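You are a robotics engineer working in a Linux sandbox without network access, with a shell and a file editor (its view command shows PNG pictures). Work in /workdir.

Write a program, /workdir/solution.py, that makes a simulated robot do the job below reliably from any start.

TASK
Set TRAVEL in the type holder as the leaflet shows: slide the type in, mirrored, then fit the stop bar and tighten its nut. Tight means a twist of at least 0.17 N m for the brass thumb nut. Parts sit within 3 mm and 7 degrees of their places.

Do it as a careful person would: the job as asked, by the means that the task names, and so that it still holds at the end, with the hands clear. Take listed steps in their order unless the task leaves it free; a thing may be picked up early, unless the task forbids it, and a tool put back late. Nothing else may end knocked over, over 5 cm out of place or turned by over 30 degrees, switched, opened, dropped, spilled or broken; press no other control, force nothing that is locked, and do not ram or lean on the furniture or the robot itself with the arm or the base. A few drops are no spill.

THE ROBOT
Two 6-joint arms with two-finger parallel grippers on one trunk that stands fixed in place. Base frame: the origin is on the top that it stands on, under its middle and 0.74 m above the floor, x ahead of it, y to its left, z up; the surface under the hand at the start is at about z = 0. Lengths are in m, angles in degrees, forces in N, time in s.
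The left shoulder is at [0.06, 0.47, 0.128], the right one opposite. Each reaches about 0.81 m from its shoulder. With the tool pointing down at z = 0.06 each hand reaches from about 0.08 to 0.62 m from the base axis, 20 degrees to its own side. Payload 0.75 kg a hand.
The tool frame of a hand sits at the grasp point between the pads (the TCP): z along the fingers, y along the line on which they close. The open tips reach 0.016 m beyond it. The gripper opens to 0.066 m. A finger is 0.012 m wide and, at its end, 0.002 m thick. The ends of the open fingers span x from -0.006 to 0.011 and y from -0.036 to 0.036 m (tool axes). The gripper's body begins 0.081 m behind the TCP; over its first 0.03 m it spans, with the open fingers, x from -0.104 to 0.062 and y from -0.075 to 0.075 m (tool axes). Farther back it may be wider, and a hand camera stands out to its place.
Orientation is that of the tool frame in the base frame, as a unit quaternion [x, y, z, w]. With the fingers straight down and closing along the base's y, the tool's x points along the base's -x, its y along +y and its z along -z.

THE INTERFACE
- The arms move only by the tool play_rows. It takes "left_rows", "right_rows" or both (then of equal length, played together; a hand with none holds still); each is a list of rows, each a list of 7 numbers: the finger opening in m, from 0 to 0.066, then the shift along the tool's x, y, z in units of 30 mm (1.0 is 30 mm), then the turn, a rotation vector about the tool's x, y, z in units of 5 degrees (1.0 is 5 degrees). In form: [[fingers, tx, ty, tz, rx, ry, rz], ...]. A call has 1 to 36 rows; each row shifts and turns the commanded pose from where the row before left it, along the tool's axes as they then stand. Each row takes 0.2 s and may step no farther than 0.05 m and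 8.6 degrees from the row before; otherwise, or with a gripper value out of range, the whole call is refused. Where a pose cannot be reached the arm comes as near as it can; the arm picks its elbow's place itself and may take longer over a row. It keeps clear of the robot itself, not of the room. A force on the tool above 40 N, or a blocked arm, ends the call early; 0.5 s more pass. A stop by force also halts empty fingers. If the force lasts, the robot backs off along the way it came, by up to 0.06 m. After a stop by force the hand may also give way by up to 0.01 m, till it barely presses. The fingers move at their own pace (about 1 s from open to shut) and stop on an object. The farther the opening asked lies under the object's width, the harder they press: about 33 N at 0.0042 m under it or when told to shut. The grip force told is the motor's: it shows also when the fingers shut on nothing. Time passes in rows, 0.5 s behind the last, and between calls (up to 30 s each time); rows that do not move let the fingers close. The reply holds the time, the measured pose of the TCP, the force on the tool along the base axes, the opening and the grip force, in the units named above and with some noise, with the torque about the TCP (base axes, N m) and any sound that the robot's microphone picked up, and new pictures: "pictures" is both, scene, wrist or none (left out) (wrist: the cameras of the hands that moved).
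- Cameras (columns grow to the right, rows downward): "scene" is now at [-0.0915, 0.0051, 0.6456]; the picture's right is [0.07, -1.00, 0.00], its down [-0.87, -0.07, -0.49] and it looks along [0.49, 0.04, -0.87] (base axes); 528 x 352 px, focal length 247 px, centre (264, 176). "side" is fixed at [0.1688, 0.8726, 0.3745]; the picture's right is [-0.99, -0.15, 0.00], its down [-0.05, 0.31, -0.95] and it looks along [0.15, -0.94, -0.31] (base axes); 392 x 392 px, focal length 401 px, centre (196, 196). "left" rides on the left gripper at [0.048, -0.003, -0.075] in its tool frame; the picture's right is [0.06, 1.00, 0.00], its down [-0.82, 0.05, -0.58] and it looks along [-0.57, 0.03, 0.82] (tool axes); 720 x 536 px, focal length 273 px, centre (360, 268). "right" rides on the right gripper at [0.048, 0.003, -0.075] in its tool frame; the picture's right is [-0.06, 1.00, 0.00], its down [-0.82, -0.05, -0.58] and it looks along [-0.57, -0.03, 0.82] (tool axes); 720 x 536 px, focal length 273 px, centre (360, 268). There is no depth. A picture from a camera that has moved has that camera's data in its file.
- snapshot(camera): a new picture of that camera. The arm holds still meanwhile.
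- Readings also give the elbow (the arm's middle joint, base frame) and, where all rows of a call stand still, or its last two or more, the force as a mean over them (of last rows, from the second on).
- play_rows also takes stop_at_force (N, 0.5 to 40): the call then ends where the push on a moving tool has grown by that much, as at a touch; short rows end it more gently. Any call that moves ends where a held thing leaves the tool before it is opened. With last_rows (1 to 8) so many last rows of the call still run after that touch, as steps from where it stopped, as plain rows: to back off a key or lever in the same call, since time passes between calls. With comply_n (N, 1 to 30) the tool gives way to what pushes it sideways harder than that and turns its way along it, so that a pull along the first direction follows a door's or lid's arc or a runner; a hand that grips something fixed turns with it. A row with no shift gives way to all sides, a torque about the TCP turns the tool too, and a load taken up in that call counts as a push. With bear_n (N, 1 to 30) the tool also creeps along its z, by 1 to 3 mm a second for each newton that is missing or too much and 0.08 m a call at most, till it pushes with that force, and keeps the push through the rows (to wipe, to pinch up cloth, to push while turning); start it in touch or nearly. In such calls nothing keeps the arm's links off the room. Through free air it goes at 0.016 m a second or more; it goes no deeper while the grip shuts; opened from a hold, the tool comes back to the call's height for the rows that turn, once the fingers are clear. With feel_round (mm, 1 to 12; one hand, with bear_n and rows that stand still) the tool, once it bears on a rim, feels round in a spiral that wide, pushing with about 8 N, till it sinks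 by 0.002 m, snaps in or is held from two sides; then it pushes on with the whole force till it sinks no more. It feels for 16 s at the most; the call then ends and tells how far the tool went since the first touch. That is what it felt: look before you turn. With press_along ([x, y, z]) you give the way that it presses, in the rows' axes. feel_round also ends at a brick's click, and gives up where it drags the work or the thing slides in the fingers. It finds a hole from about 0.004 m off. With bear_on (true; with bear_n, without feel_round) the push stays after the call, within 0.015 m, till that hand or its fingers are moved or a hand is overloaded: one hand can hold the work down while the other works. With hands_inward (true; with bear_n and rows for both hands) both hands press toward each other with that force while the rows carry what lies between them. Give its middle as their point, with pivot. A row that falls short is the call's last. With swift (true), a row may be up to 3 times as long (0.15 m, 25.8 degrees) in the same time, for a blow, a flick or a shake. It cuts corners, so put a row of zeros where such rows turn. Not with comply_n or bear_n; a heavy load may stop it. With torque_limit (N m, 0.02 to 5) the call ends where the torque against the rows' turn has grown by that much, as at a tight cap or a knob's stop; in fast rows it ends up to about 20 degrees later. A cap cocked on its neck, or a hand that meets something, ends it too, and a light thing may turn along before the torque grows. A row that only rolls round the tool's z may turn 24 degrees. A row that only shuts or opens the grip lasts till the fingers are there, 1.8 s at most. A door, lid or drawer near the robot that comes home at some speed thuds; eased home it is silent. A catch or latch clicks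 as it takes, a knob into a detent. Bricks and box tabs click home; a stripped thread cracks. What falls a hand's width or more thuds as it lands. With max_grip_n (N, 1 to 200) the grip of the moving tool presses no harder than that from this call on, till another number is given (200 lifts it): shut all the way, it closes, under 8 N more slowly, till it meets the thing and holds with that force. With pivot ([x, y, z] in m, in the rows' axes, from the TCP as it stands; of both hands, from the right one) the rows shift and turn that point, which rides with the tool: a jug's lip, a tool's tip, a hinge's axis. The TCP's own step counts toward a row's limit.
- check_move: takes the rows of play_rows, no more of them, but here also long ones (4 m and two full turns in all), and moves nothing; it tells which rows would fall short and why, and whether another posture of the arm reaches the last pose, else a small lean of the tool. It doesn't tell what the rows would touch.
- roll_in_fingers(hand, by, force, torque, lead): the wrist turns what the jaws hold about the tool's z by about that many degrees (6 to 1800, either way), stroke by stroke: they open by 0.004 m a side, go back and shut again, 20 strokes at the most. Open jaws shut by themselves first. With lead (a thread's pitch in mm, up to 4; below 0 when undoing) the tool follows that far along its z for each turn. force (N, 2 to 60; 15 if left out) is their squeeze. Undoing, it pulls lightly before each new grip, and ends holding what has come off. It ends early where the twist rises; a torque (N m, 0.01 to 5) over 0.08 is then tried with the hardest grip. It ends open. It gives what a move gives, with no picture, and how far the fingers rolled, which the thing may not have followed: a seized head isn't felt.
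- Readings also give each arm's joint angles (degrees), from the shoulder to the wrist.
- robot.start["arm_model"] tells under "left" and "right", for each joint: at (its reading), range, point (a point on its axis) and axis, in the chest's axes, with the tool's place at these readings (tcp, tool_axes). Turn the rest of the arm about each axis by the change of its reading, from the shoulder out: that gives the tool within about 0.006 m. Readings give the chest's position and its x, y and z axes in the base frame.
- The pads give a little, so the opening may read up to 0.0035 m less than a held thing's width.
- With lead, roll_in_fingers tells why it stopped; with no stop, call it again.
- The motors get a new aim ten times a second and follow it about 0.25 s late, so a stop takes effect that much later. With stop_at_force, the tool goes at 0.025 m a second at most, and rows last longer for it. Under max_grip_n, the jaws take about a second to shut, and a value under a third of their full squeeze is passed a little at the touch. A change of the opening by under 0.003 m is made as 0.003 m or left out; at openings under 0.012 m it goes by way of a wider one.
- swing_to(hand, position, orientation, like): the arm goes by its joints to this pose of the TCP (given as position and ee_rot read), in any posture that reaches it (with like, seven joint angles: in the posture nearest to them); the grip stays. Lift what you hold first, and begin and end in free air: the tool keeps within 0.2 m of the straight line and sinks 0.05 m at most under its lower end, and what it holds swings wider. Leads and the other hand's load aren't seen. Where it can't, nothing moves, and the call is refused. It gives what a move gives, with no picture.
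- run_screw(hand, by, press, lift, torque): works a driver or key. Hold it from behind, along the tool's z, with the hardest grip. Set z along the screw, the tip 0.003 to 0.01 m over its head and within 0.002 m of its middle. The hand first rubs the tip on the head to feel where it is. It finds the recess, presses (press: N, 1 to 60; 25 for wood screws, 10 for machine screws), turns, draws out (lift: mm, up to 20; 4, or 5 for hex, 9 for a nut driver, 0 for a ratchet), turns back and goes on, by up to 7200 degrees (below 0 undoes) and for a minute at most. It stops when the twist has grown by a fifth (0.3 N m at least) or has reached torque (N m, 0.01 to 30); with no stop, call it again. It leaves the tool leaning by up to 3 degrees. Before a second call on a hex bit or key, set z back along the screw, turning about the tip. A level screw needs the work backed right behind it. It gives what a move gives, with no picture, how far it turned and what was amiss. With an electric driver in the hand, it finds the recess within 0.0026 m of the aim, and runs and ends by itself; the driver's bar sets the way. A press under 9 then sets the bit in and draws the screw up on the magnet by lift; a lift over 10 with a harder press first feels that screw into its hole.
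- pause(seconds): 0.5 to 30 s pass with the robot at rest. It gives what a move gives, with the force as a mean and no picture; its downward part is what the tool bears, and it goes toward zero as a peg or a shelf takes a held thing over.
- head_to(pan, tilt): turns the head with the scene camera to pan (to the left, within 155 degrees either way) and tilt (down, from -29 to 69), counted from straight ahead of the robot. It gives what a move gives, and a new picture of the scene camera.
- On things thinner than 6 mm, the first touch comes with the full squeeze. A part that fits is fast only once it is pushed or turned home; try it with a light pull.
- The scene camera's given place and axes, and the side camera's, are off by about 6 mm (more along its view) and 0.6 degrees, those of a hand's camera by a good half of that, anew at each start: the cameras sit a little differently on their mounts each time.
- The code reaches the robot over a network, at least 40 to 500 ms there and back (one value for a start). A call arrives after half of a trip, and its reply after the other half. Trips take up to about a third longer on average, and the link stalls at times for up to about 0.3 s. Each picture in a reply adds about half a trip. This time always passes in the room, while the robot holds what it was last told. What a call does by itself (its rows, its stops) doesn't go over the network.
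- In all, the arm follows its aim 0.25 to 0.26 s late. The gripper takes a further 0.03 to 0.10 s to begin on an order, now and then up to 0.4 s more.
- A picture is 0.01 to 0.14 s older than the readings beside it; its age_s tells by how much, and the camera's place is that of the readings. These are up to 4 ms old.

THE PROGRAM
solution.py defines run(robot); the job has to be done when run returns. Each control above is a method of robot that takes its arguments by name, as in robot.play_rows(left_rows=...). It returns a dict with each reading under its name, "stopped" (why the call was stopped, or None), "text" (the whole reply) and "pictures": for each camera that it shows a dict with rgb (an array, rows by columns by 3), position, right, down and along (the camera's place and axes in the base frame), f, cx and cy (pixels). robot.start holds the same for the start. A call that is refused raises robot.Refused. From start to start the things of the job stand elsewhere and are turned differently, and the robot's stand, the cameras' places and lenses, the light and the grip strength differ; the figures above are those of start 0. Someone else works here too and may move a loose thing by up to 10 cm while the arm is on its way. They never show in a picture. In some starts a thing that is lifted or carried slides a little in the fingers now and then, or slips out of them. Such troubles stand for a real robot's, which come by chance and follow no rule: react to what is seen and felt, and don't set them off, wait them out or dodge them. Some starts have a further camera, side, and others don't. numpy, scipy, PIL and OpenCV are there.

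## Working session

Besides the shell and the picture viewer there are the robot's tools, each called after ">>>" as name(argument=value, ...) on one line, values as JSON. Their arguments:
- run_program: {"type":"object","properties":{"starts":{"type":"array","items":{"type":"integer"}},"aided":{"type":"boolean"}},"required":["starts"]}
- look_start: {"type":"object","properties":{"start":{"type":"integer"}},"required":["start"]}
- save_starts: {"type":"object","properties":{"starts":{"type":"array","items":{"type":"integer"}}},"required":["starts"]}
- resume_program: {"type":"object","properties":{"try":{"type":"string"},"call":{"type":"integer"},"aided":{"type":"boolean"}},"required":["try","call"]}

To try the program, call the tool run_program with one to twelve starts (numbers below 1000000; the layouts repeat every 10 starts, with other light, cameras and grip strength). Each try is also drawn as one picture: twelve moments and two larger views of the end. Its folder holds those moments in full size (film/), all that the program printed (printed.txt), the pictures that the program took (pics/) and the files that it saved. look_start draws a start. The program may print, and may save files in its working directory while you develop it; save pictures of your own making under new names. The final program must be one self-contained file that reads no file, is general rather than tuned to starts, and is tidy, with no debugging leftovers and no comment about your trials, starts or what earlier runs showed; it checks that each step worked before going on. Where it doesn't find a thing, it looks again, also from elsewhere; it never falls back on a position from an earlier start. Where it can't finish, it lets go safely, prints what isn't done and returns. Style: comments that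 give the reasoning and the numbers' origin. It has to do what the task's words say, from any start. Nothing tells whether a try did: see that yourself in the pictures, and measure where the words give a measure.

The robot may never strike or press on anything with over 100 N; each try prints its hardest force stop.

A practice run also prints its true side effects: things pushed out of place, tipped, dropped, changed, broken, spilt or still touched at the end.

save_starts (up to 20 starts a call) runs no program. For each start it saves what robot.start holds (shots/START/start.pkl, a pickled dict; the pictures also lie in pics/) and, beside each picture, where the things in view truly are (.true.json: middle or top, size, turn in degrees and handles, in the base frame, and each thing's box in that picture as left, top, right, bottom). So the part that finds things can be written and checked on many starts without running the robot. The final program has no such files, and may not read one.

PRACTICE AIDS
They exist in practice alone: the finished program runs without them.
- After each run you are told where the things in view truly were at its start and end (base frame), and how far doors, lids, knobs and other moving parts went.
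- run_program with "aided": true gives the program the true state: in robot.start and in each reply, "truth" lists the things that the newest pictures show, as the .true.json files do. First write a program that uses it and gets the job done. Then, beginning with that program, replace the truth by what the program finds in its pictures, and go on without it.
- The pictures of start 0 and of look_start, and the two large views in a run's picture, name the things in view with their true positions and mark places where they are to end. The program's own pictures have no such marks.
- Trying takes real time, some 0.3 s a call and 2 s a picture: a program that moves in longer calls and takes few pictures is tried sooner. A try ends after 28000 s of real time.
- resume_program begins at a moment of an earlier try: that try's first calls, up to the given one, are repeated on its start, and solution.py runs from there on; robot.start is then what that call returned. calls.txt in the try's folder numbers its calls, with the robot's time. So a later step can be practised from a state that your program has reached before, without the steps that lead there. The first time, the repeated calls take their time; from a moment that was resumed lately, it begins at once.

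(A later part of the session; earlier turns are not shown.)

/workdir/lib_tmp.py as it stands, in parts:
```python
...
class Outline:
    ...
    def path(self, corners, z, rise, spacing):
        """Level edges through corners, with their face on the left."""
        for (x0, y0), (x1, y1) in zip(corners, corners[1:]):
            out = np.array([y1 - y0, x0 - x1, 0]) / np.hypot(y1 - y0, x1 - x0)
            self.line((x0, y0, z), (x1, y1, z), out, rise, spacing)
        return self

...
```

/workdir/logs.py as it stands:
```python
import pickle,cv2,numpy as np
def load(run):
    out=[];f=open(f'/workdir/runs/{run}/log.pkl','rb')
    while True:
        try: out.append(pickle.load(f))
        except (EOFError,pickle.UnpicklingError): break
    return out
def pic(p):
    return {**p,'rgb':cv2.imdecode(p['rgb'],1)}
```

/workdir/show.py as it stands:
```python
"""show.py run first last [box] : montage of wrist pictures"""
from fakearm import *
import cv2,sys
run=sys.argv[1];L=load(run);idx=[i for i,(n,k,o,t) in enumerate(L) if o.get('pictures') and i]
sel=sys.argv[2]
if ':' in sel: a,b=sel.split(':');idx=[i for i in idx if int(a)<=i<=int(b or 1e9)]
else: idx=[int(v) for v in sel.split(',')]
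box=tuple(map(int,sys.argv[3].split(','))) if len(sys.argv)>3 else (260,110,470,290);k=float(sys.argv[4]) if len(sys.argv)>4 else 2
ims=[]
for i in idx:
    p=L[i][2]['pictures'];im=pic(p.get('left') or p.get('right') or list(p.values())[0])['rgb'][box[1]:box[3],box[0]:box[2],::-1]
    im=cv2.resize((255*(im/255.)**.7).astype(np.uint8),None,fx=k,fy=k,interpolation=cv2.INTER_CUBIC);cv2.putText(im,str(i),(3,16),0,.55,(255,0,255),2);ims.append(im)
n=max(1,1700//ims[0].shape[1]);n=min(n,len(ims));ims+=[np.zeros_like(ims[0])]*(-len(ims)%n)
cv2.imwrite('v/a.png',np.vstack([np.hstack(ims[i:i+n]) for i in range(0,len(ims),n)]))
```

```bash
cd /workdir; for s in 4 0 1 2; do echo "#### $s"; grep -v "^left_\|^right_\|  holder \|  track " runs/019_start$s/printed.txt | cut -c1-150 | grep -v "^ *File\|~~\|^    self\|stroke" | head -120; done
```

```text
#### 4
  11 cal left [339.52 138.94] 1.09 [0.91 0.91 0.8  0.81 0.76 0.81 0.93 0.93 0.77 0.9 ] [1.   1.   1.   1.   1.   1.   0.99 1.   1.   1.  ]
  19 cal right [338.58 127.05] -0.86 [0.94 0.94 0.94 0.86 0.88 0.91 0.92] [1.   1.   1.   1.   0.97 0.82 1.  ]
  21 found V [260.58 385.32   4.13] 7 0.95
  22 found ornament [326.5  393.21   4.27] 9 0.98
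  22 found T [391.54 400.97   3.34] 7 0.99
  24 found E [332.63 343.4    4.82] 7 0.98
  24 found R [397.78 351.22   2.96] 7 0.99
  26 found L [313.7  -75.13   4.73] 3 0.99
  26 found A [258.51 -77.88   4.36] 3 1.0
  26 found spacer [ 261.25 -127.27    3.68] 3 1.0
  27 found ornament [370.81 -70.44   3.98] 3 1.0
  27 found stop bar [434.08 -91.69   3.98] 93 0.99
  27 found thumb nut [ 377.22 -120.31    8.79] 0 0.98
  27 == ornament
  29    look left ornament [-0.49 -0.72 -0.27] -1.4 1.0
  32    width -1.1 32.8
  39    down [-0.85 -0.07  0.09]
  59    push 0.5 0.27 [-0.52  0.26 -0.14] [2.3, -3.7, 0.2]
  60 == L
  63    look right L [ 1.19  0.87 -0.96] 0.1 1.0
  66    width -1.2 32.8
  70    down [-1.27 -0.35 -0.42]
  75    look left L [ 1.53  0.54 -0.02] 1.0 0.97
  78    width -1.5 32.6
  84    down [ 0.15  0.28 -0.39]
 104    push 0.5 0.28 [-0.04  0.04 -0.27] [2.3, -3.3, -0.6]
 105 == E
 107    look left E [-0.47 -0.03 -0.71] -0.3 1.0
 110    width -1.1 32.8
 114    down [-0.84  0.3  -1.31]
 117       slide -97.0 [-1.72  0.5  -1.89]
 133    push 0.5 -0.41 [-0.44 -0.22  0.7 ] [2.0, -2.7, -0.5]
 134 == V
 136    look left V [ 0.02 -0.57  0.22] 0.1 1.0
 139    width -0.7 33.5
 144    down [-0.38  0.29 -0.4 ]
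 162    push 0.5 -0.42 [ 0.69 -0.26  0.21] [2.8, -5.0, -1.6]
 163 == A
 165    look left A [-0.44  1.2   0.07] -0.2 0.99
Trying again, as the left hand cannot reach [258. -77.  29.].
 165    TROUBLE the left hand cannot reach [258. -77.  29.] left [263.37 -78.98  62.14] 38.0 time: 374.6
Trying again, as the left hand cannot reach [263. -79.  62.].
 165    TROUBLE the left hand cannot reach [263. -79.  62.] left [263.37 -78.98  62.14] 38.0 time: 374.6
Trying again, as the left hand cannot reach [263. -79.  62.].
 165    TROUBLE the left hand cannot reach [263. -79.  62.] left [263.37 -78.98  62.14] 38.0 time: 374.6
Trying again, as the left hand cannot reach [263. -79.  62.].
 165    TROUBLE the left hand cannot reach [263. -79.  62.] left [263.37 -78.98  62.14] 38.0 time: 374.6
Trying again, as the left hand cannot reach [263. -79.  62.].
 165    TROUBLE the left hand cannot reach [263. -79.  62.] left [263.37 -78.98  62.14] 38.0 time: 374.6
cpu 30.243426607
Traceback (most recent call last):
<run_path>.Trouble: the left hand cannot reach [263. -79.  62.]
#### 0
  11 cal left [328.95 137.24] 0.46 [0.89 0.94 0.85 0.88 0.78 0.84 0.94 0.98 0.87 0.92] [1.   1.   1.   1.   1.   1.   0.99 1.   1.   1.  ]
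  19 cal right [334.65 128.94] -0.18 [0.94 0.95 0.94 0.99 0.89 0.91 0.93] [0.98 1.   1.   0.97 0.97 1.   1.  ]
  21 found ornament [298.57 378.49   4.45] 10 0.99
  22 found T [364.5  384.07   4.29] 5 0.93
  23 found E [302.82 328.81   4.98] 5 0.99
  23 found V [233.25 372.26   4.31] 5 0.99
  24 found R [368.87 334.31   4.37] 5 0.99
  26 found L [219.32 -62.22   4.29] 2 0.98
  26 found A [163.95 -64.41   4.26] 3 0.98
  26 found ornament [274.7  -59.49   3.77] 2 1.0
  26 found spacer [ 166.37 -113.99    4.45] 3 1.0
  26 found thumb nut [ 280.58 -108.87    3.96] 0 1.0
  27 found stop bar [338.02 -79.91   2.93] 93 1.0
  27 == ornament
  29    look left ornament [ 0.28 -0.76 -0.15] -5.1 1.0
  32    width -1.2 32.7
  36    down [ 0.16 -0.34  0.31]
  56    push 0.5 0.7 [0.45 0.9  0.17] [2.3, -2.9, -0.2]
  57    push 1.5 0.0 [0.86 0.23 0.01] [2.0, -2.8, -0.8]
  58 == L
  60    look left L [-0.35  0.97 -1.59] 0.1 0.99
  64    width -1.5 32.7
  69    down [ 0.06 -0.62  0.03]
  89    push 0.5 0.15 [ 0.34 -0.1   0.2 ] [2.3, -4.2, -0.7]
  90 == E
  92    look left E [ 0.43 -0.73 -0.31] -0.0 0.99
  95    width -1.0 33.0
 101    down [-0.44 -0.33 -0.71]
 120    push 0.5 0.5 [-0.01  0.7  -0.46] [2.6, -2.3, -1.4]
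 121 == V
 123    look left V [-0.2  -0.28  0.34] 0.2 0.98
 126    width -0.9 33.4
 135    down [-0.15 -0.79  0.27]
 153    push 0.5 0.27 [0.3  0.49 0.26] [2.5, -3.7, -0.6]
 154 == A
 156    look left A [-1.03  0.71 -1.16] -0.0 1.0
 165    width -1.6 32.7
 170    down [-0.5   0.26 -0.61]
 187    push 0.5 -0.26 [ 0.86 -0.19 -0.05] [2.2, -3.9, -1.0]
 188 == R
 190    look left R [ 0.21 -0.31 -0.48] 0.5 1.0
 193    width -0.8 32.9
 199    down [-0.07  0.24  0.14]
 215    push 0.5 -0.63 [-0.16 -0.64 -0.13] [0.5, -2.7, -2.1]
 216 == T
 218    look left T [-0.08 -0.55  0.08] 0.4 0.96
 221    width -1.3 32.7
 232       settle 7 [ 1.49 -0.36  0.71] [ 0.1  -0.18  0.02]
 233    down [-0.05 -0.62 -0.67]
 248    push 0.5 -0.34 [ 0.31 -0.32  0.08] [2.8, -4.7, -0.2]
 249 == ornament
 251    look left ornament [ 0.29  0.37 -0.75] 0.2 1.0
 256    width -1.0 32.8
 261    down [ 0.77 -0.16  0.54]
 276    push 0.5 0.32 [0.59 0.29 0.27] [2.3, -3.3, -1.2]
 277 == spacer
 280    look right spacer [-0.26 -0.9  -2.01] -0.1 1.0
 285    width -1.1 32.7
 290    down [-0.72 -0.14 -0.49]
 295    look left spacer [1.99 1.7  0.82] 0.2 1.0
 299    width -1.2 32.9
 302    down [0.04 0.25 0.32]
 316    push 0.5 -0.59 [ 0.6  -0.45 -0.52] [2.8, -4.8, -2.3]
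 317 == stop bar
 320    look right stop bar [-0.   -0.65 -0.37] 0.0 1.0
 328    width -1.0 32.9
Trying again, as the stop bar is not where it should be.
 330    TROUBLE the stop bar is not where it should be right [331.11  36.84  61.02] 12.8 time: 649.3
 341 found stop bar [339.85 -78.49   2.99] 93 1.0
 342    look right stop bar [ 0.03 -0.36 -0.18] -0.2 1.0
 345    width -1.0 32.4
 349    down [-0.02 -0.28 -0.22]
 354    look left stop bar [ 1.6  -0.53 -0.46] -0.1 0.99
 357    width -0.5 32.7
 364    bar 34.0 -1.0 [-0.01 -0.03] [-0.4, -0.3, 1.5]
 365    bar 24.0 0.6 [-0.05  0.13] [0.7, -0.6, 1.5]
 366    bar 20.5 0.2 [-0.02 -0.16] [-1.7, 1.4, 3.8]
 369 == thumb nut
 371    look right thumb nut [ 0.95  0.1  -2.03] 0.0 1.0
 378    width -0.2 33.1
Trying again, as the right arm was stopped: stopped in row 6 (right hand): the held thing left the tool; the commanded pose is now the measured one.
 381    TROUBLE the right arm was stopped: stopped in row 6 (right hand): the held thing left the tool; the commanded pose is now the measured one rig
 389 found thumb nut [336.01  56.88  11.52] 0 0.89
 391    look left thumb nut [-0.8  -1.13  2.27] 0.0 0.81
 394    width -0.2 32.8
 401    nut down [-0.19  1.24 -0.65] [-0.4, 0.6, 9.5]
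 402    nut rolled -0.7932467874548763 [-1.2, -0.1, 3.5] None
 403    nut pull 0.981261127364327 0.1880143399094507 [-0.3, -0.2, -14.7]
 492    tighten [0.07 0.04 0.02 0.06 0.07] [ 0.    0.    0.05  0.    0.05  0.01  0.03 -0.01  0.06  0.03  0.03  0.06  0.02  0.07  0.03  0.04  0.01  0.0
 532    tighten [0.02 0.02 0.04 0.04 0.06] [ 0.    0.    0.04  0.01  0.02 -0.01  0.04  0.03  0.06 -0.02  0.02  0.03  0.05  0.04  0.01  0.04  0.05  0.0
 579    tighten [0.03 0.05 0.03 0.05 0.01] [ 0.    0.    0.02  0.01  0.02  0.02  0.03  0.02 -0.04  0.06  0.06  0.08  0.07  0.09  0.12  0.14  0.2   0.2
cpu 44.874305975
#### 1
  11 cal left [321.7  177.89] -0.73 [0.87 0.91 0.79 0.9  0.75 0.74 0.92 0.93 0.91 0.94] [0.98 1.   1.   1.   1.   1.   0.99 1.   1.   1.  ]
  19 cal right [330.56 187.54] 0.49 [0.94 0.94 0.93 1.   0.85 0.89 0.93] [1.   1.   1.   1.   0.96 0.69 1.  ]
  21 found ornament [280.2  460.2    4.03] 8 1.0
  21 found E [286.22 411.07   4.65] 7 1.0
  21 found V [214.87 452.14   4.39] 7 0.99
  22 found R [351.33 418.56   4.08] 7 0.99
  22 found T [345.05 468.03   4.82] 7 0.98
  26 found L [281.59 -56.52   3.87] 6 0.97
  26 found A [226.59 -62.63   3.55] 7 0.98
  26 found spacer [ 232.05 -111.82    4.76] 7 1.0
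  27 found ornament [338.6  -50.19   4.22] 9 0.96
  27 found stop bar [402.78 -67.34   3.54] 96 0.95
  27 found thumb nut [348.4  -99.36   6.27] 0 1.0
  27 == ornament
  29    look left ornament [-0.24 -0.14  0.02] -0.1 1.0
  35    width -1.3 32.8
  40    down [-0.66 -1.23  0.88]
  60    push 0.5 -0.22 [ 0.35  0.18 -0.52] [2.9, -3.1, -1.3]
  61 == L
  63    look left L [ 0.68 -0.27 -1.79] 0.2 1.0
  66    width -1.5 32.6
  74    down [ 0.18 -0.16 -0.29]
  94    push 0.5 0.3 [-0.3   0.12  0.28] [2.5, -3.8, -0.9]
  95 == E
  97    look left E [-0.46 -0.28  0.71] 0.4 1.0
 100    width -1.2 32.9
 106    down [ 0.05  0.15 -1.12]
 125    push 0.5 -0.02 [-0.67  0.13 -0.24] [2.4, -4.0, -1.3]
 126 == V
 128    look left V [-0.5  -0.46  0.08] 0.2 1.0
 132    width -0.8 33.1
 141    down [-0.02  0.57  0.8 ]
 159    push 0.5 1.19 [-0.52  1.55 -0.21] [2.2, -3.0, -0.6]
 160    push 1.5 0.04 [ 0.9   0.2  -0.43] [2.4, -1.7, -1.3]
 161 == A
 163    look left A [-0.11 -0.02 -0.91] -0.2 1.0
 173       settle 7 [-0.45  2.12 -0.26] [ 0.54  0.13 -0.06]
 174    width -1.5 33.1
 182    down [-0.28 -0.42 -0.71]
 199    push 0.5 -0.2 [ 0.79 -0.03 -0.04] [2.4, -2.5, -0.9]
 200 == R
 202    look left R [-0.15  0.46  0.63] -0.1 0.99
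 205    width -0.7 32.9
 211    down [-0.07  0.06 -0.68]
 214       slide -97.0 [-0.68  0.38 -2.95]
 227    push 0.5 -0.47 [ 0.76 -0.11  0.08] [1.7, -3.8, -1.2]
 228 == T
 230    look left T [-0.34  0.19  0.37] 0.2 0.97
 239    width -1.1 32.8
 243    down [ 0.53 -0.48 -0.42]
 258    push 0.5 -0.59 [ 0.8  -0.52 -1.16] [1.9, -2.4, -0.9]
 259 == ornament
 262    look right ornament [-0.15 -0.11 -0.43] -3.0 0.98
 265    width -1.2 33.3
 275       settle 7 [ 0.32  0.34 -1.23] [ 0.04  0.04 -0.  ]
 276    down [-0.42  0.53 -0.56]
 281    look left ornament [ 0.71  0.57 -0.04] -0.2 0.95
 284    width -1.1 32.7
 289    down [-0.2   0.61 -0.17]
 304    push 0.5 0.27 [ 0.72  0.41 -0.96] [2.7, -4.4, -1.4]
 305 == spacer
 308    look right spacer [ 0.76 -0.65 -1.26] 0.3 1.0
 312    width -1.2 33.4
 319    down [ 0.05 -0.35 -0.2 ]
 324    look left spacer [0.04 1.01 1.63] -0.1 1.0
 327    width -1.2 33.0
 331    down [-0.37  1.   -1.34]
 345    push 0.5 -0.79 [ 0.62 -0.57 -0.52] [2.8, -4.5, -0.7]
 346 == stop bar
 349    look right stop bar [ 0.15 -0.06 -0.03] -0.2 1.0
 358       settle 7 [-0.04 -0.65  0.81] [-0.02 -0.25 -0.01]
 359    width -1.1 33.0
 365    down [ 0.43 -0.98  1.08]
 370    look left stop bar [ 0.27 -0.38 -0.63] 0.1 0.98
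 373    width -0.6 32.6
 384       settle 7 [-0.48  0.39 -0.06] [ 0.2  -0.03 -0.13]
 385    bar 34.0 0.7 [-0.33  0.52] [-0.3, 0.2, 0.6]
 386    bar 24.0 0.7 [-0.89  0.4 ] [0.1, 0.2, 1.4]
 387    bar 20.5 0.7 [-0.91  0.6 ] [-0.1, 0.3, 6.1]
 390 == thumb nut
 392    look right thumb nut [-0.3  -0.05 -2.62] 0.0 1.0
 396    width -0.2 32.7
 402    down [ 0.06 -0.42 -1.02]
Trying again, as the thumb nut is not where it was.
 407    TROUBLE the thumb nut is not where it was left [316.05  78.39  62.73] 42.0 time: 803.2
Trying again, as the holder is not in sight.
 412    TROUBLE the holder is not in sight left [259.44  59.53 229.51] 65.9 time: 820.2
Trying again, as the holder is not in sight.
 417    TROUBLE the holder is not in sight left [259.81  61.7  230.94] 65.9 time: 836.7
Trying again, as the holder is not in sight.
 422    TROUBLE the holder is not in sight left [259.9   59.79 229.19] 65.9 time: 853.2
Trying again, as the holder is not in sight.
 427    TROUBLE the holder is not in sight left [259.94  59.96 229.27] 65.9 time: 869.5
cpu 43.115723575
Traceback (most recent call last):
<run_path>.Trouble: the holder is not in sight
#### 2
  11 cal left [322.53 177.52] -0.6 [0.92 0.92 0.79 0.88 0.75 0.79 0.93 0.96 0.9  0.92] [1.   1.   1.   1.   1.   1.   0.99 1.   1.   1.  ]
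  19 cal right [321.86 184.78] 0.1 [0.93 0.9  0.9  1.   0.91 0.88 0.89] [1.   1.   1.   0.99 0.97 0.76 0.9 ]
  21 found ornament [269.54 436.1    4.12] 172 1.0
  21 found E [263.38 386.86   3.8 ] -7 1.0
  21 found V [204.52 444.32   4.44] -7 0.99
  22 found R [329.84 378.     3.73] -7 0.97
  22 found T [336.08 427.56   4.82] -7 0.98
  26 found spacer [222.5  -52.79   7.27] 167 1.0
  27 found ornament [343.04 -28.38   4.21] 167 0.88
  27 found stop bar [397.   -65.78   2.31] 76 1.0
  27 found thumb nut [336.02 -77.91   6.19] 0 1.0
  28 found L [286.53 -14.21   3.59] -14 0.97
  28 found A [232.86  -1.29   3.71] -13 0.97
  28 == ornament
  30    look left ornament [ 0.42 -0.17 -0.35] 0.0 1.0
  35    width -1.2 33.3
  39    down [-0.95 -0.58  0.05]
  59    push 0.5 0.13 [ 0.35  0.28 -0.45] [2.4, -2.7, 0.4]
  60 == L
  62    look left L [ 0.6  -0.89  0.42] 0.5 0.98
  66    width -1.4 33.4
  72    down [-0.3  -0.91 -0.6 ]
  77       slide -75.0 [ 1.27 -2.16 -0.05]
  92    push 0.5 -0.13 [ 1.   -0.32 -0.97] [1.5, -3.4, -1.2]
  93 == E
  95    look left E [ 0.19 -0.49  0.07] 0.0 1.0
  99    width -1.2 33.0
 108    down [-0.23 -0.14 -1.81]
 127    push 0.5 -0.46 [-0.41 -0.16 -0.  ] [2.3, -3.0, -1.2]
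 128 == V
 130    look left V [-0.5   0.07 -0.36] -0.0 0.98
 134    width -0.9 33.0
 141    down [ 0.07 -1.45 -0.5 ]
 159    push 0.5 -0.68 [ 0.1  -0.34 -0.53] [2.0, -2.8, -1.7]
 160 == A
 162    look left A [-0.41 -0.33  1.47] 0.1 0.98
 166    width -1.5 33.0
 171    down [ 0.93 -0.62 -0.81]
 188    push 0.5 -0.84 [-0.1  -0.89 -0.08] [3.2, -3.9, -1.5]
 189 == R
 191    look left R [-0.68 -0.09 -0.1 ] 0.0 1.0
 196    width -0.8 32.9
 203    down [ 0.67 -0.75 -0.43]
 219    push 0.5 -0.83 [ 1.   -0.46  0.73] [2.8, -2.8, -0.6]
 220 == T
 222    look left T [-0.79  0.04 -0.88] 0.4 0.96
 226    width -1.1 32.7
 235    down [-0.06  0.9  -1.5 ]
 250    push 0.5 0.89 [-0.16  0.88 -0.61] [1.8, -3.2, -0.4]
 251    push 1.5 -0.46 [ 0.23 -0.54  0.09] [2.7, -4.8, -0.6]
 252 == ornament
 254    look left ornament [-1.58 -0.23  0.  ] -0.5 1.0
 260    width -1.2 33.3
 265    down [-1.38 -0.5  -0.1 ]
 280    push 0.5 -0.7 [-0.41 -0.69 -0.5 ] [2.9, -4.8, -0.2]
 281 == spacer
 283    look left spacer [-2.22  2.41 -0.96] 0.0 1.0
 293       settle 7 [ 0.37  0.47 -1.74] [ 0.29 -0.01 -0.07]
 294    width -1.2 33.5
 300    down [ 0.35  1.07 -1.38]
 314    push 0.5 -1.04 [ 0.36 -0.7   0.37] [2.8, -4.2, -1.1]
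 315 == stop bar
 318    look right stop bar [-0.02 -0.41 -0.13] -0.1 1.0
 321    width -1.2 33.0
 329    down [-0.3  -0.16  1.39]
 334    look left stop bar [ 0.48 -1.57  0.11] -0.0 0.97
 337    width -0.4 32.6
 348       settle 7 [-0.39 -1.3   0.02] [-0.3   0.09  0.11]
 349    bar 34.0 -1.3 [ 0.04 -0.14] [1.3, -0.7, 0.5]
 350    bar 24.0 -1.5 [ 0.04 -0.22] [-0.4, -1.3, 0.6]
 351    bar 20.5 1.2 [-0.35  0.22] [2.0, -0.9, 4.0]
 354 == thumb nut
 356    look right thumb nut [-0.99 -0.37 -3.34] 0.0 0.98
 359    width -0.8 33.3
 368    down [-0.11  0.36  1.24]
Trying again, as the thumb nut is not where it was.
 373    TROUBLE the thumb nut is not where it was left [316.58  77.96  63.77] 42.0 time: 690.0
 377 found thumb nut [321.55  76.21  13.18] 0 0.81
 378    look left thumb nut [-0.01  0.6  -0.6 ] 0.0 0.89
 383    width 0.0 33.1
 392    nut down [ 0.38 -0.06 -0.75] [1.2, -1.6, 10.5]
 393    nut rolled -0.526746140155872 [-0.5, -0.2, 6.6] None
 394    nut pull 0.10657652029124165 -0.4201696198646303 [0.7, -1.3, -14.0]
 424       settle 7 [0.54 1.37 1.14] [ 0.49 -0.1   0.08]
 436       settle 7 [0.75 1.09 0.08] [ 0.23 -0.03 -0.17]
 483    tighten [0.03 0.03 0.06 0.08 0.05] [ 0.    0.   -0.03  0.    0.01  0.03 -0.    0.02  0.04 -0.04  0.02 -0.    0.01 -0.    0.05  0.01  0.05  0.0
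 537    tighten [ 0.    0.03  0.04 -0.01  0.04] [0.   0.   0.04 0.06 0.03 0.05 0.06 0.05 0.04 0.07 0.07 0.04 0.08 0.07 0.01 0.06 0.06 0.03 0.08 0.06] 
 575    tighten [0.03 0.06 0.04 0.03 0.05] [ 0.    0.   -0.    0.03  0.    0.02  0.04  0.07  0.1   0.09  0.1   0.2   0.16  0.12  0.04  0.07  0.07  0.2
cpu 43.147173321
```

```bash
cd /workdir && grep -n "" runs/019_start0/printed.txt | grep -A12 -B6 "TROUBLE" | grep -v "left_\|right_" | cut -c1-170; python - <<'EOF'
from logs import *
L=load('019_start0')
for i in list(range(326,350))+list(range(376,392)):
    n,k,o,t=L[i];print(i,n,o.get('time'),o.get('right_position'),o.get('right_width'),list(o.get('pictures',{})),(o.get('stopped') or '')[:60],[l for l in o['text'].split('\n') if 'sound' in l or 'heard' in l])
EOF
python show.py 019_start0 321,330,343,346,372,380,389,391 200,60,520,330 1.3
```

```text
133: 320    look right stop bar [-0.   -0.65 -0.37] 0.0 1.0
134: 321       track stop bar [-0.09 -0.05  0.18] [0.   0.05 0.08] 1.0
135: 328    width -1.0 32.9
136: 330       holder [0.28 0.58] -0.07 0.75 91
137: 330       track stop bar [-2.11 -0.68 -1.2 ] [ 1.48 -1.36  0.35] 0.67
138:Trying again, as the stop bar is not where it should be.
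139: 330    TROUBLE the stop bar is not where it should be right [331.11  36.84  61.02] 12.8 time: 649.3
148: 338       holder [-0.09 -0.01] -0.02 0.88 230
149: 339       holder [ 0.15 -0.26] -0.04 0.86 224
150: 341 found stop bar [339.85 -78.49   2.99] 93 1.0
151: 342    look right stop bar [ 0.03 -0.36 -0.18] -0.2 1.0
--
169: 371    look right thumb nut [ 0.95  0.1  -2.03] 0.0 1.0
170: 372       track thumb nut [-0.28  0.16 -0.13] [-0.  0.  0.] 0.99
171: 378    width -0.2 33.1
172: 380       holder [0.19 0.41] -0.05 0.78 163
173: 380       track thumb nut [ 0.55 -0.24 -0.06] [ 0.12 -0.29  0.  ] 0.99
174:Trying again, as the right arm was stopped: stopped in row 6 (right hand): the held thing left the tool; the commanded pose is now the measured one.
175: 381    TROUBLE the right arm was stopped: stopped in row 6 (right hand): the held thing left the tool; the commanded pose is now the measured one right [330.7   37.8
184: 386       holder [-0.08  0.06] -0.02 0.86 225
185: 387       holder [-0.33 -0.57] 0.08 0.82 213
186: 389 found thumb nut [336.01  56.88  11.52] 0 0.89
187: 391    look left thumb nut [-0.8  -1.13  2.27] 0.0 0.81
326 play_rows 642.2 [0.3369, -0.0914, 0.0258] 0.0257 []  []
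327 play_rows 643.1 [0.3387, -0.0908, 0.0266] 0.0257 []  []
328 play_rows 645.0 [0.3392, -0.0905, 0.0277] 0.013 []  []
329 play_rows 647.2 [0.3393, -0.0909, 0.0791] 0.013 []  []
330 play_rows 649.3 [0.3324, 0.0243, 0.0779] 0.0128 ['right']  []
331 play_rows 651.5 [0.3385, -0.0916, 0.0789] 0.0128 []  []
332 play_rows 653.2 [0.3395, -0.091, 0.034] 0.0128 ['right']  []
333 play_rows 655.0 [0.3396, -0.0893, 0.0301] 0.0128 []  []
334 play_rows 656.2 [0.3404, -0.0889, 0.0304] 0.0128 []  []
335 play_rows 657.9 [0.3391, -0.0896, 0.0305] 0.0209 []  []
336 play_rows 660.0 [0.3387, -0.0903, 0.0807] 0.0209 []  []
337 play_rows 665.4 [0.2413, -0.2682, 0.2223] 0.0209 []  []
338 play_rows 669.0 [0.2412, -0.2685, 0.2222] 0.0209 ['left']  []
339 play_rows 671.9 [0.2411, -0.2686, 0.2221] 0.0209 ['left']  []
340 play_rows 676.2 [0.241, -0.2688, 0.2221] 0.0209 []  []
341 play_rows 681.4 [0.3397, -0.0783, 0.1509] 0.066 ['right']  []
342 play_rows 683.8 [0.3406, -0.091, 0.0816] 0.0319 ['right']  []
343 play_rows 686.4 [0.3404, -0.0881, 0.0354] 0.026 ['right']  []
344 play_rows 688.1 [0.3406, -0.0882, 0.0263] 0.026 []  []
345 play_rows 690.3 [0.3408, -0.0883, 0.0259] 0.013 []  []
346 play_rows 692.4 [0.3415, -0.0891, 0.0795] 0.013 []  []
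347 play_rows 694.6 [0.33, 0.025, 0.079] 0.013 ['right']  []
348 play_rows 696.7 [0.3308, 0.0259, 0.0395] 0.013 []  []
349 play_rows 698.3 [0.3312, 0.0259, 0.0357] 0.013 []  []
376 play_rows 761.7 [0.2824, -0.1164, 0.0301] 0.0359 []  []
377 play_rows 762.8 [0.2813, -0.1185, 0.0286] 0.0359 []  []
378 play_rows 765.0 [0.2817, -0.1182, 0.0286] 0.0238 []  []
379 play_rows 767.3 [0.2819, -0.1181, 0.0806] 0.0238 []  []
380 play_rows 769.8 [0.3311, 0.0239, 0.0788] 0.0238 ['right']  []
381 play_rows 772.2 [0.332, 0.0254, 0.0444] 0.0 [] stopped in row 6 (right hand): the held thing left the tool; []
382 play_rows 773.4 [0.3304, 0.0272, 0.0454] 0.0 []  []
383 play_rows 775.1 [0.3307, 0.0293, 0.0482] 0.0079 []  []
384 play_rows 776.7 [0.3297, 0.0319, 0.0891] 0.0079 []  []
385 play_rows 781.9 [0.2387, -0.2686, 0.2217] 0.0079 []  []
386 play_rows 785.4 [0.2387, -0.2688, 0.2222] 0.0079 ['left']  []
387 play_rows 788.4 [0.2386, -0.269, 0.2221] 0.0079 ['left']  []
388 play_rows 792.7 [0.2386, -0.2695, 0.2218] 0.0079 []  []
389 play_rows 797.9 [0.3283, 0.0149, 0.1562] 0.0656 ['right']  []
390 play_rows 803.2 [0.2409, -0.2667, 0.223] 0.0656 []  []
391 play_rows 807.8 [0.2411, -0.2679, 0.2226] 0.0656 ['left']  []Traceback (most recent call last):
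  File "/workdir/show.py", line 11, in <module>
    p=L[i][2]['pictures'];im=pic(p.get('left') or p.get('right') or list(p.values())[0])['rgb'][box[1]:box[3],box[0]:box[2],::-1]
                                                                    ~~~~~~~~~~~~~~~~^^^
IndexError: list index out of range
```

View /workdir/v/a.png

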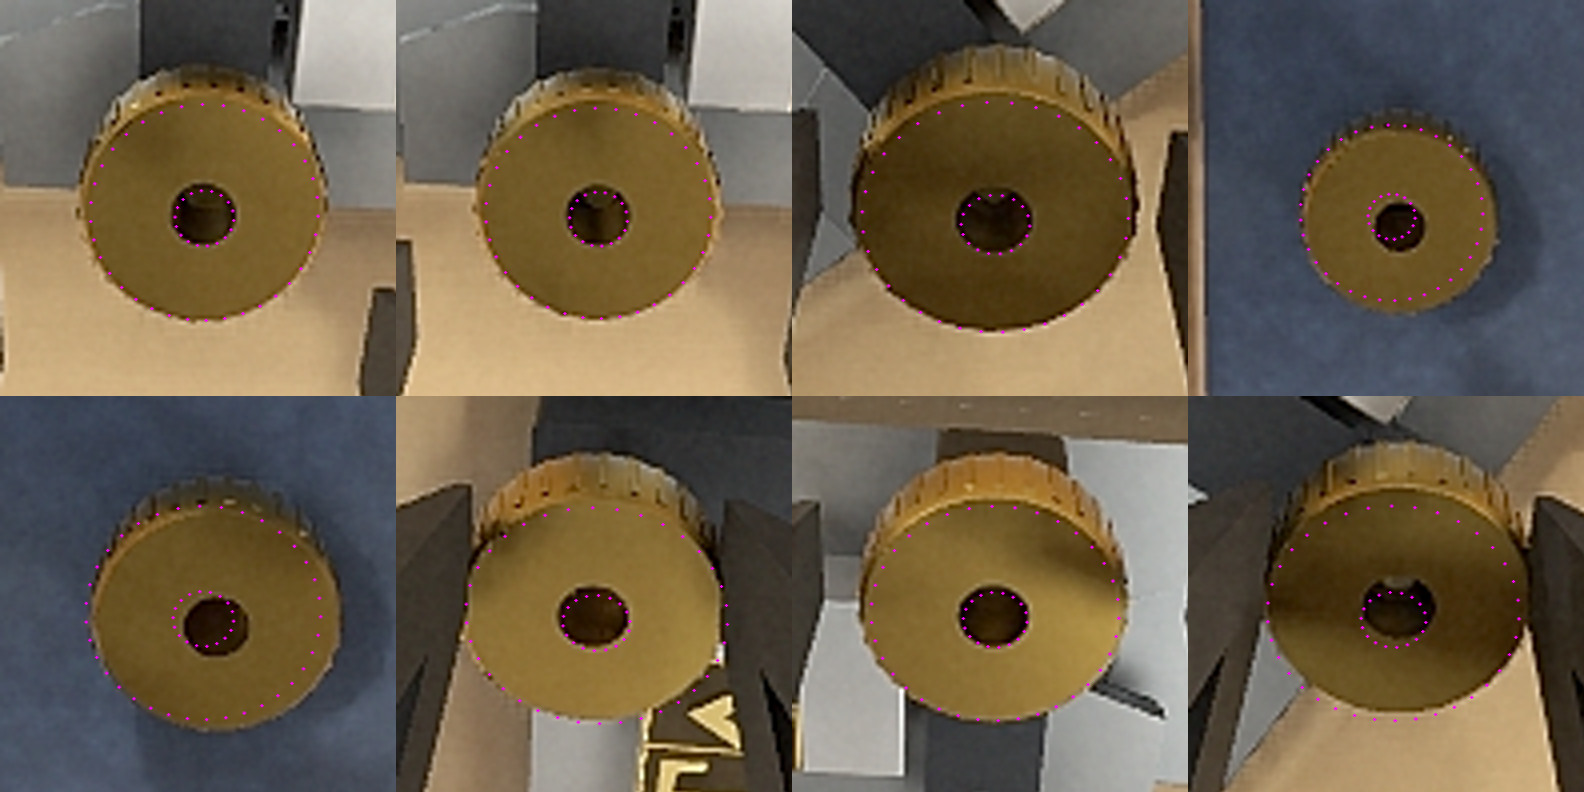

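```bash
cd /workdir && cat > show.py <<'EOF'
"""show.py run a:b|i,j [box] [k] : montage of wrist pictures"""
from logs import *
import cv2,sys,os
if os.path.exists('v/a.png'): os.remove('v/a.png')
items=[]
for spec in sys.argv[1].split('+'):
    run,sel=spec.split('/');L=load(run);has=[i for i,(n,k,o,t) in enumerate(L) if o.get('pictures') and i]
    if ':' in sel: a,b=sel.split(':');idx=[i for i in has if int(a)<=i<=int(b or 1e9)]
    else: idx=[int(v) for v in sel.split(',') if int(v) in has]
    items+=[(i,L[i][2]['pictures']) for i in idx]
box=tuple(map(int,sys.argv[2].split(','))) if len(sys.argv)>2 else (260,110,470,290);k=float(sys.argv[3]) if len(sys.argv)>3 else 2
ims=[]
for i,p in items:
    im=pic(p.get('left') or p.get('right') or list(p.values())[0])['rgb'][box[1]:box[3],box[0]:box[2],::-1]
    im=cv2.resize((255*(im/255.)**.7).astype(np.uint8),None,fx=k,fy=k,interpolation=cv2.INTER_CUBIC);cv2.putText(im,str(i),(3,16),0,.55,(255,0,255),2);ims.append(im)
n=max(1,1700//ims[0].shape[1]);n=min(n,len(ims));ims+=[np.zeros_like(ims[0])]*(-len(ims)%n)
cv2.imwrite('v/a.png',np.vstack([np.hstack(ims[i:i+n]) for i in range(0,len(ims),n)]))
EOF
python show.py 019_start0/321,330,332,347,372,380,389,391+019_start1/407+019_start2/373,377,378 200,60,520,330 1.3
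```

```text
(no output)
```

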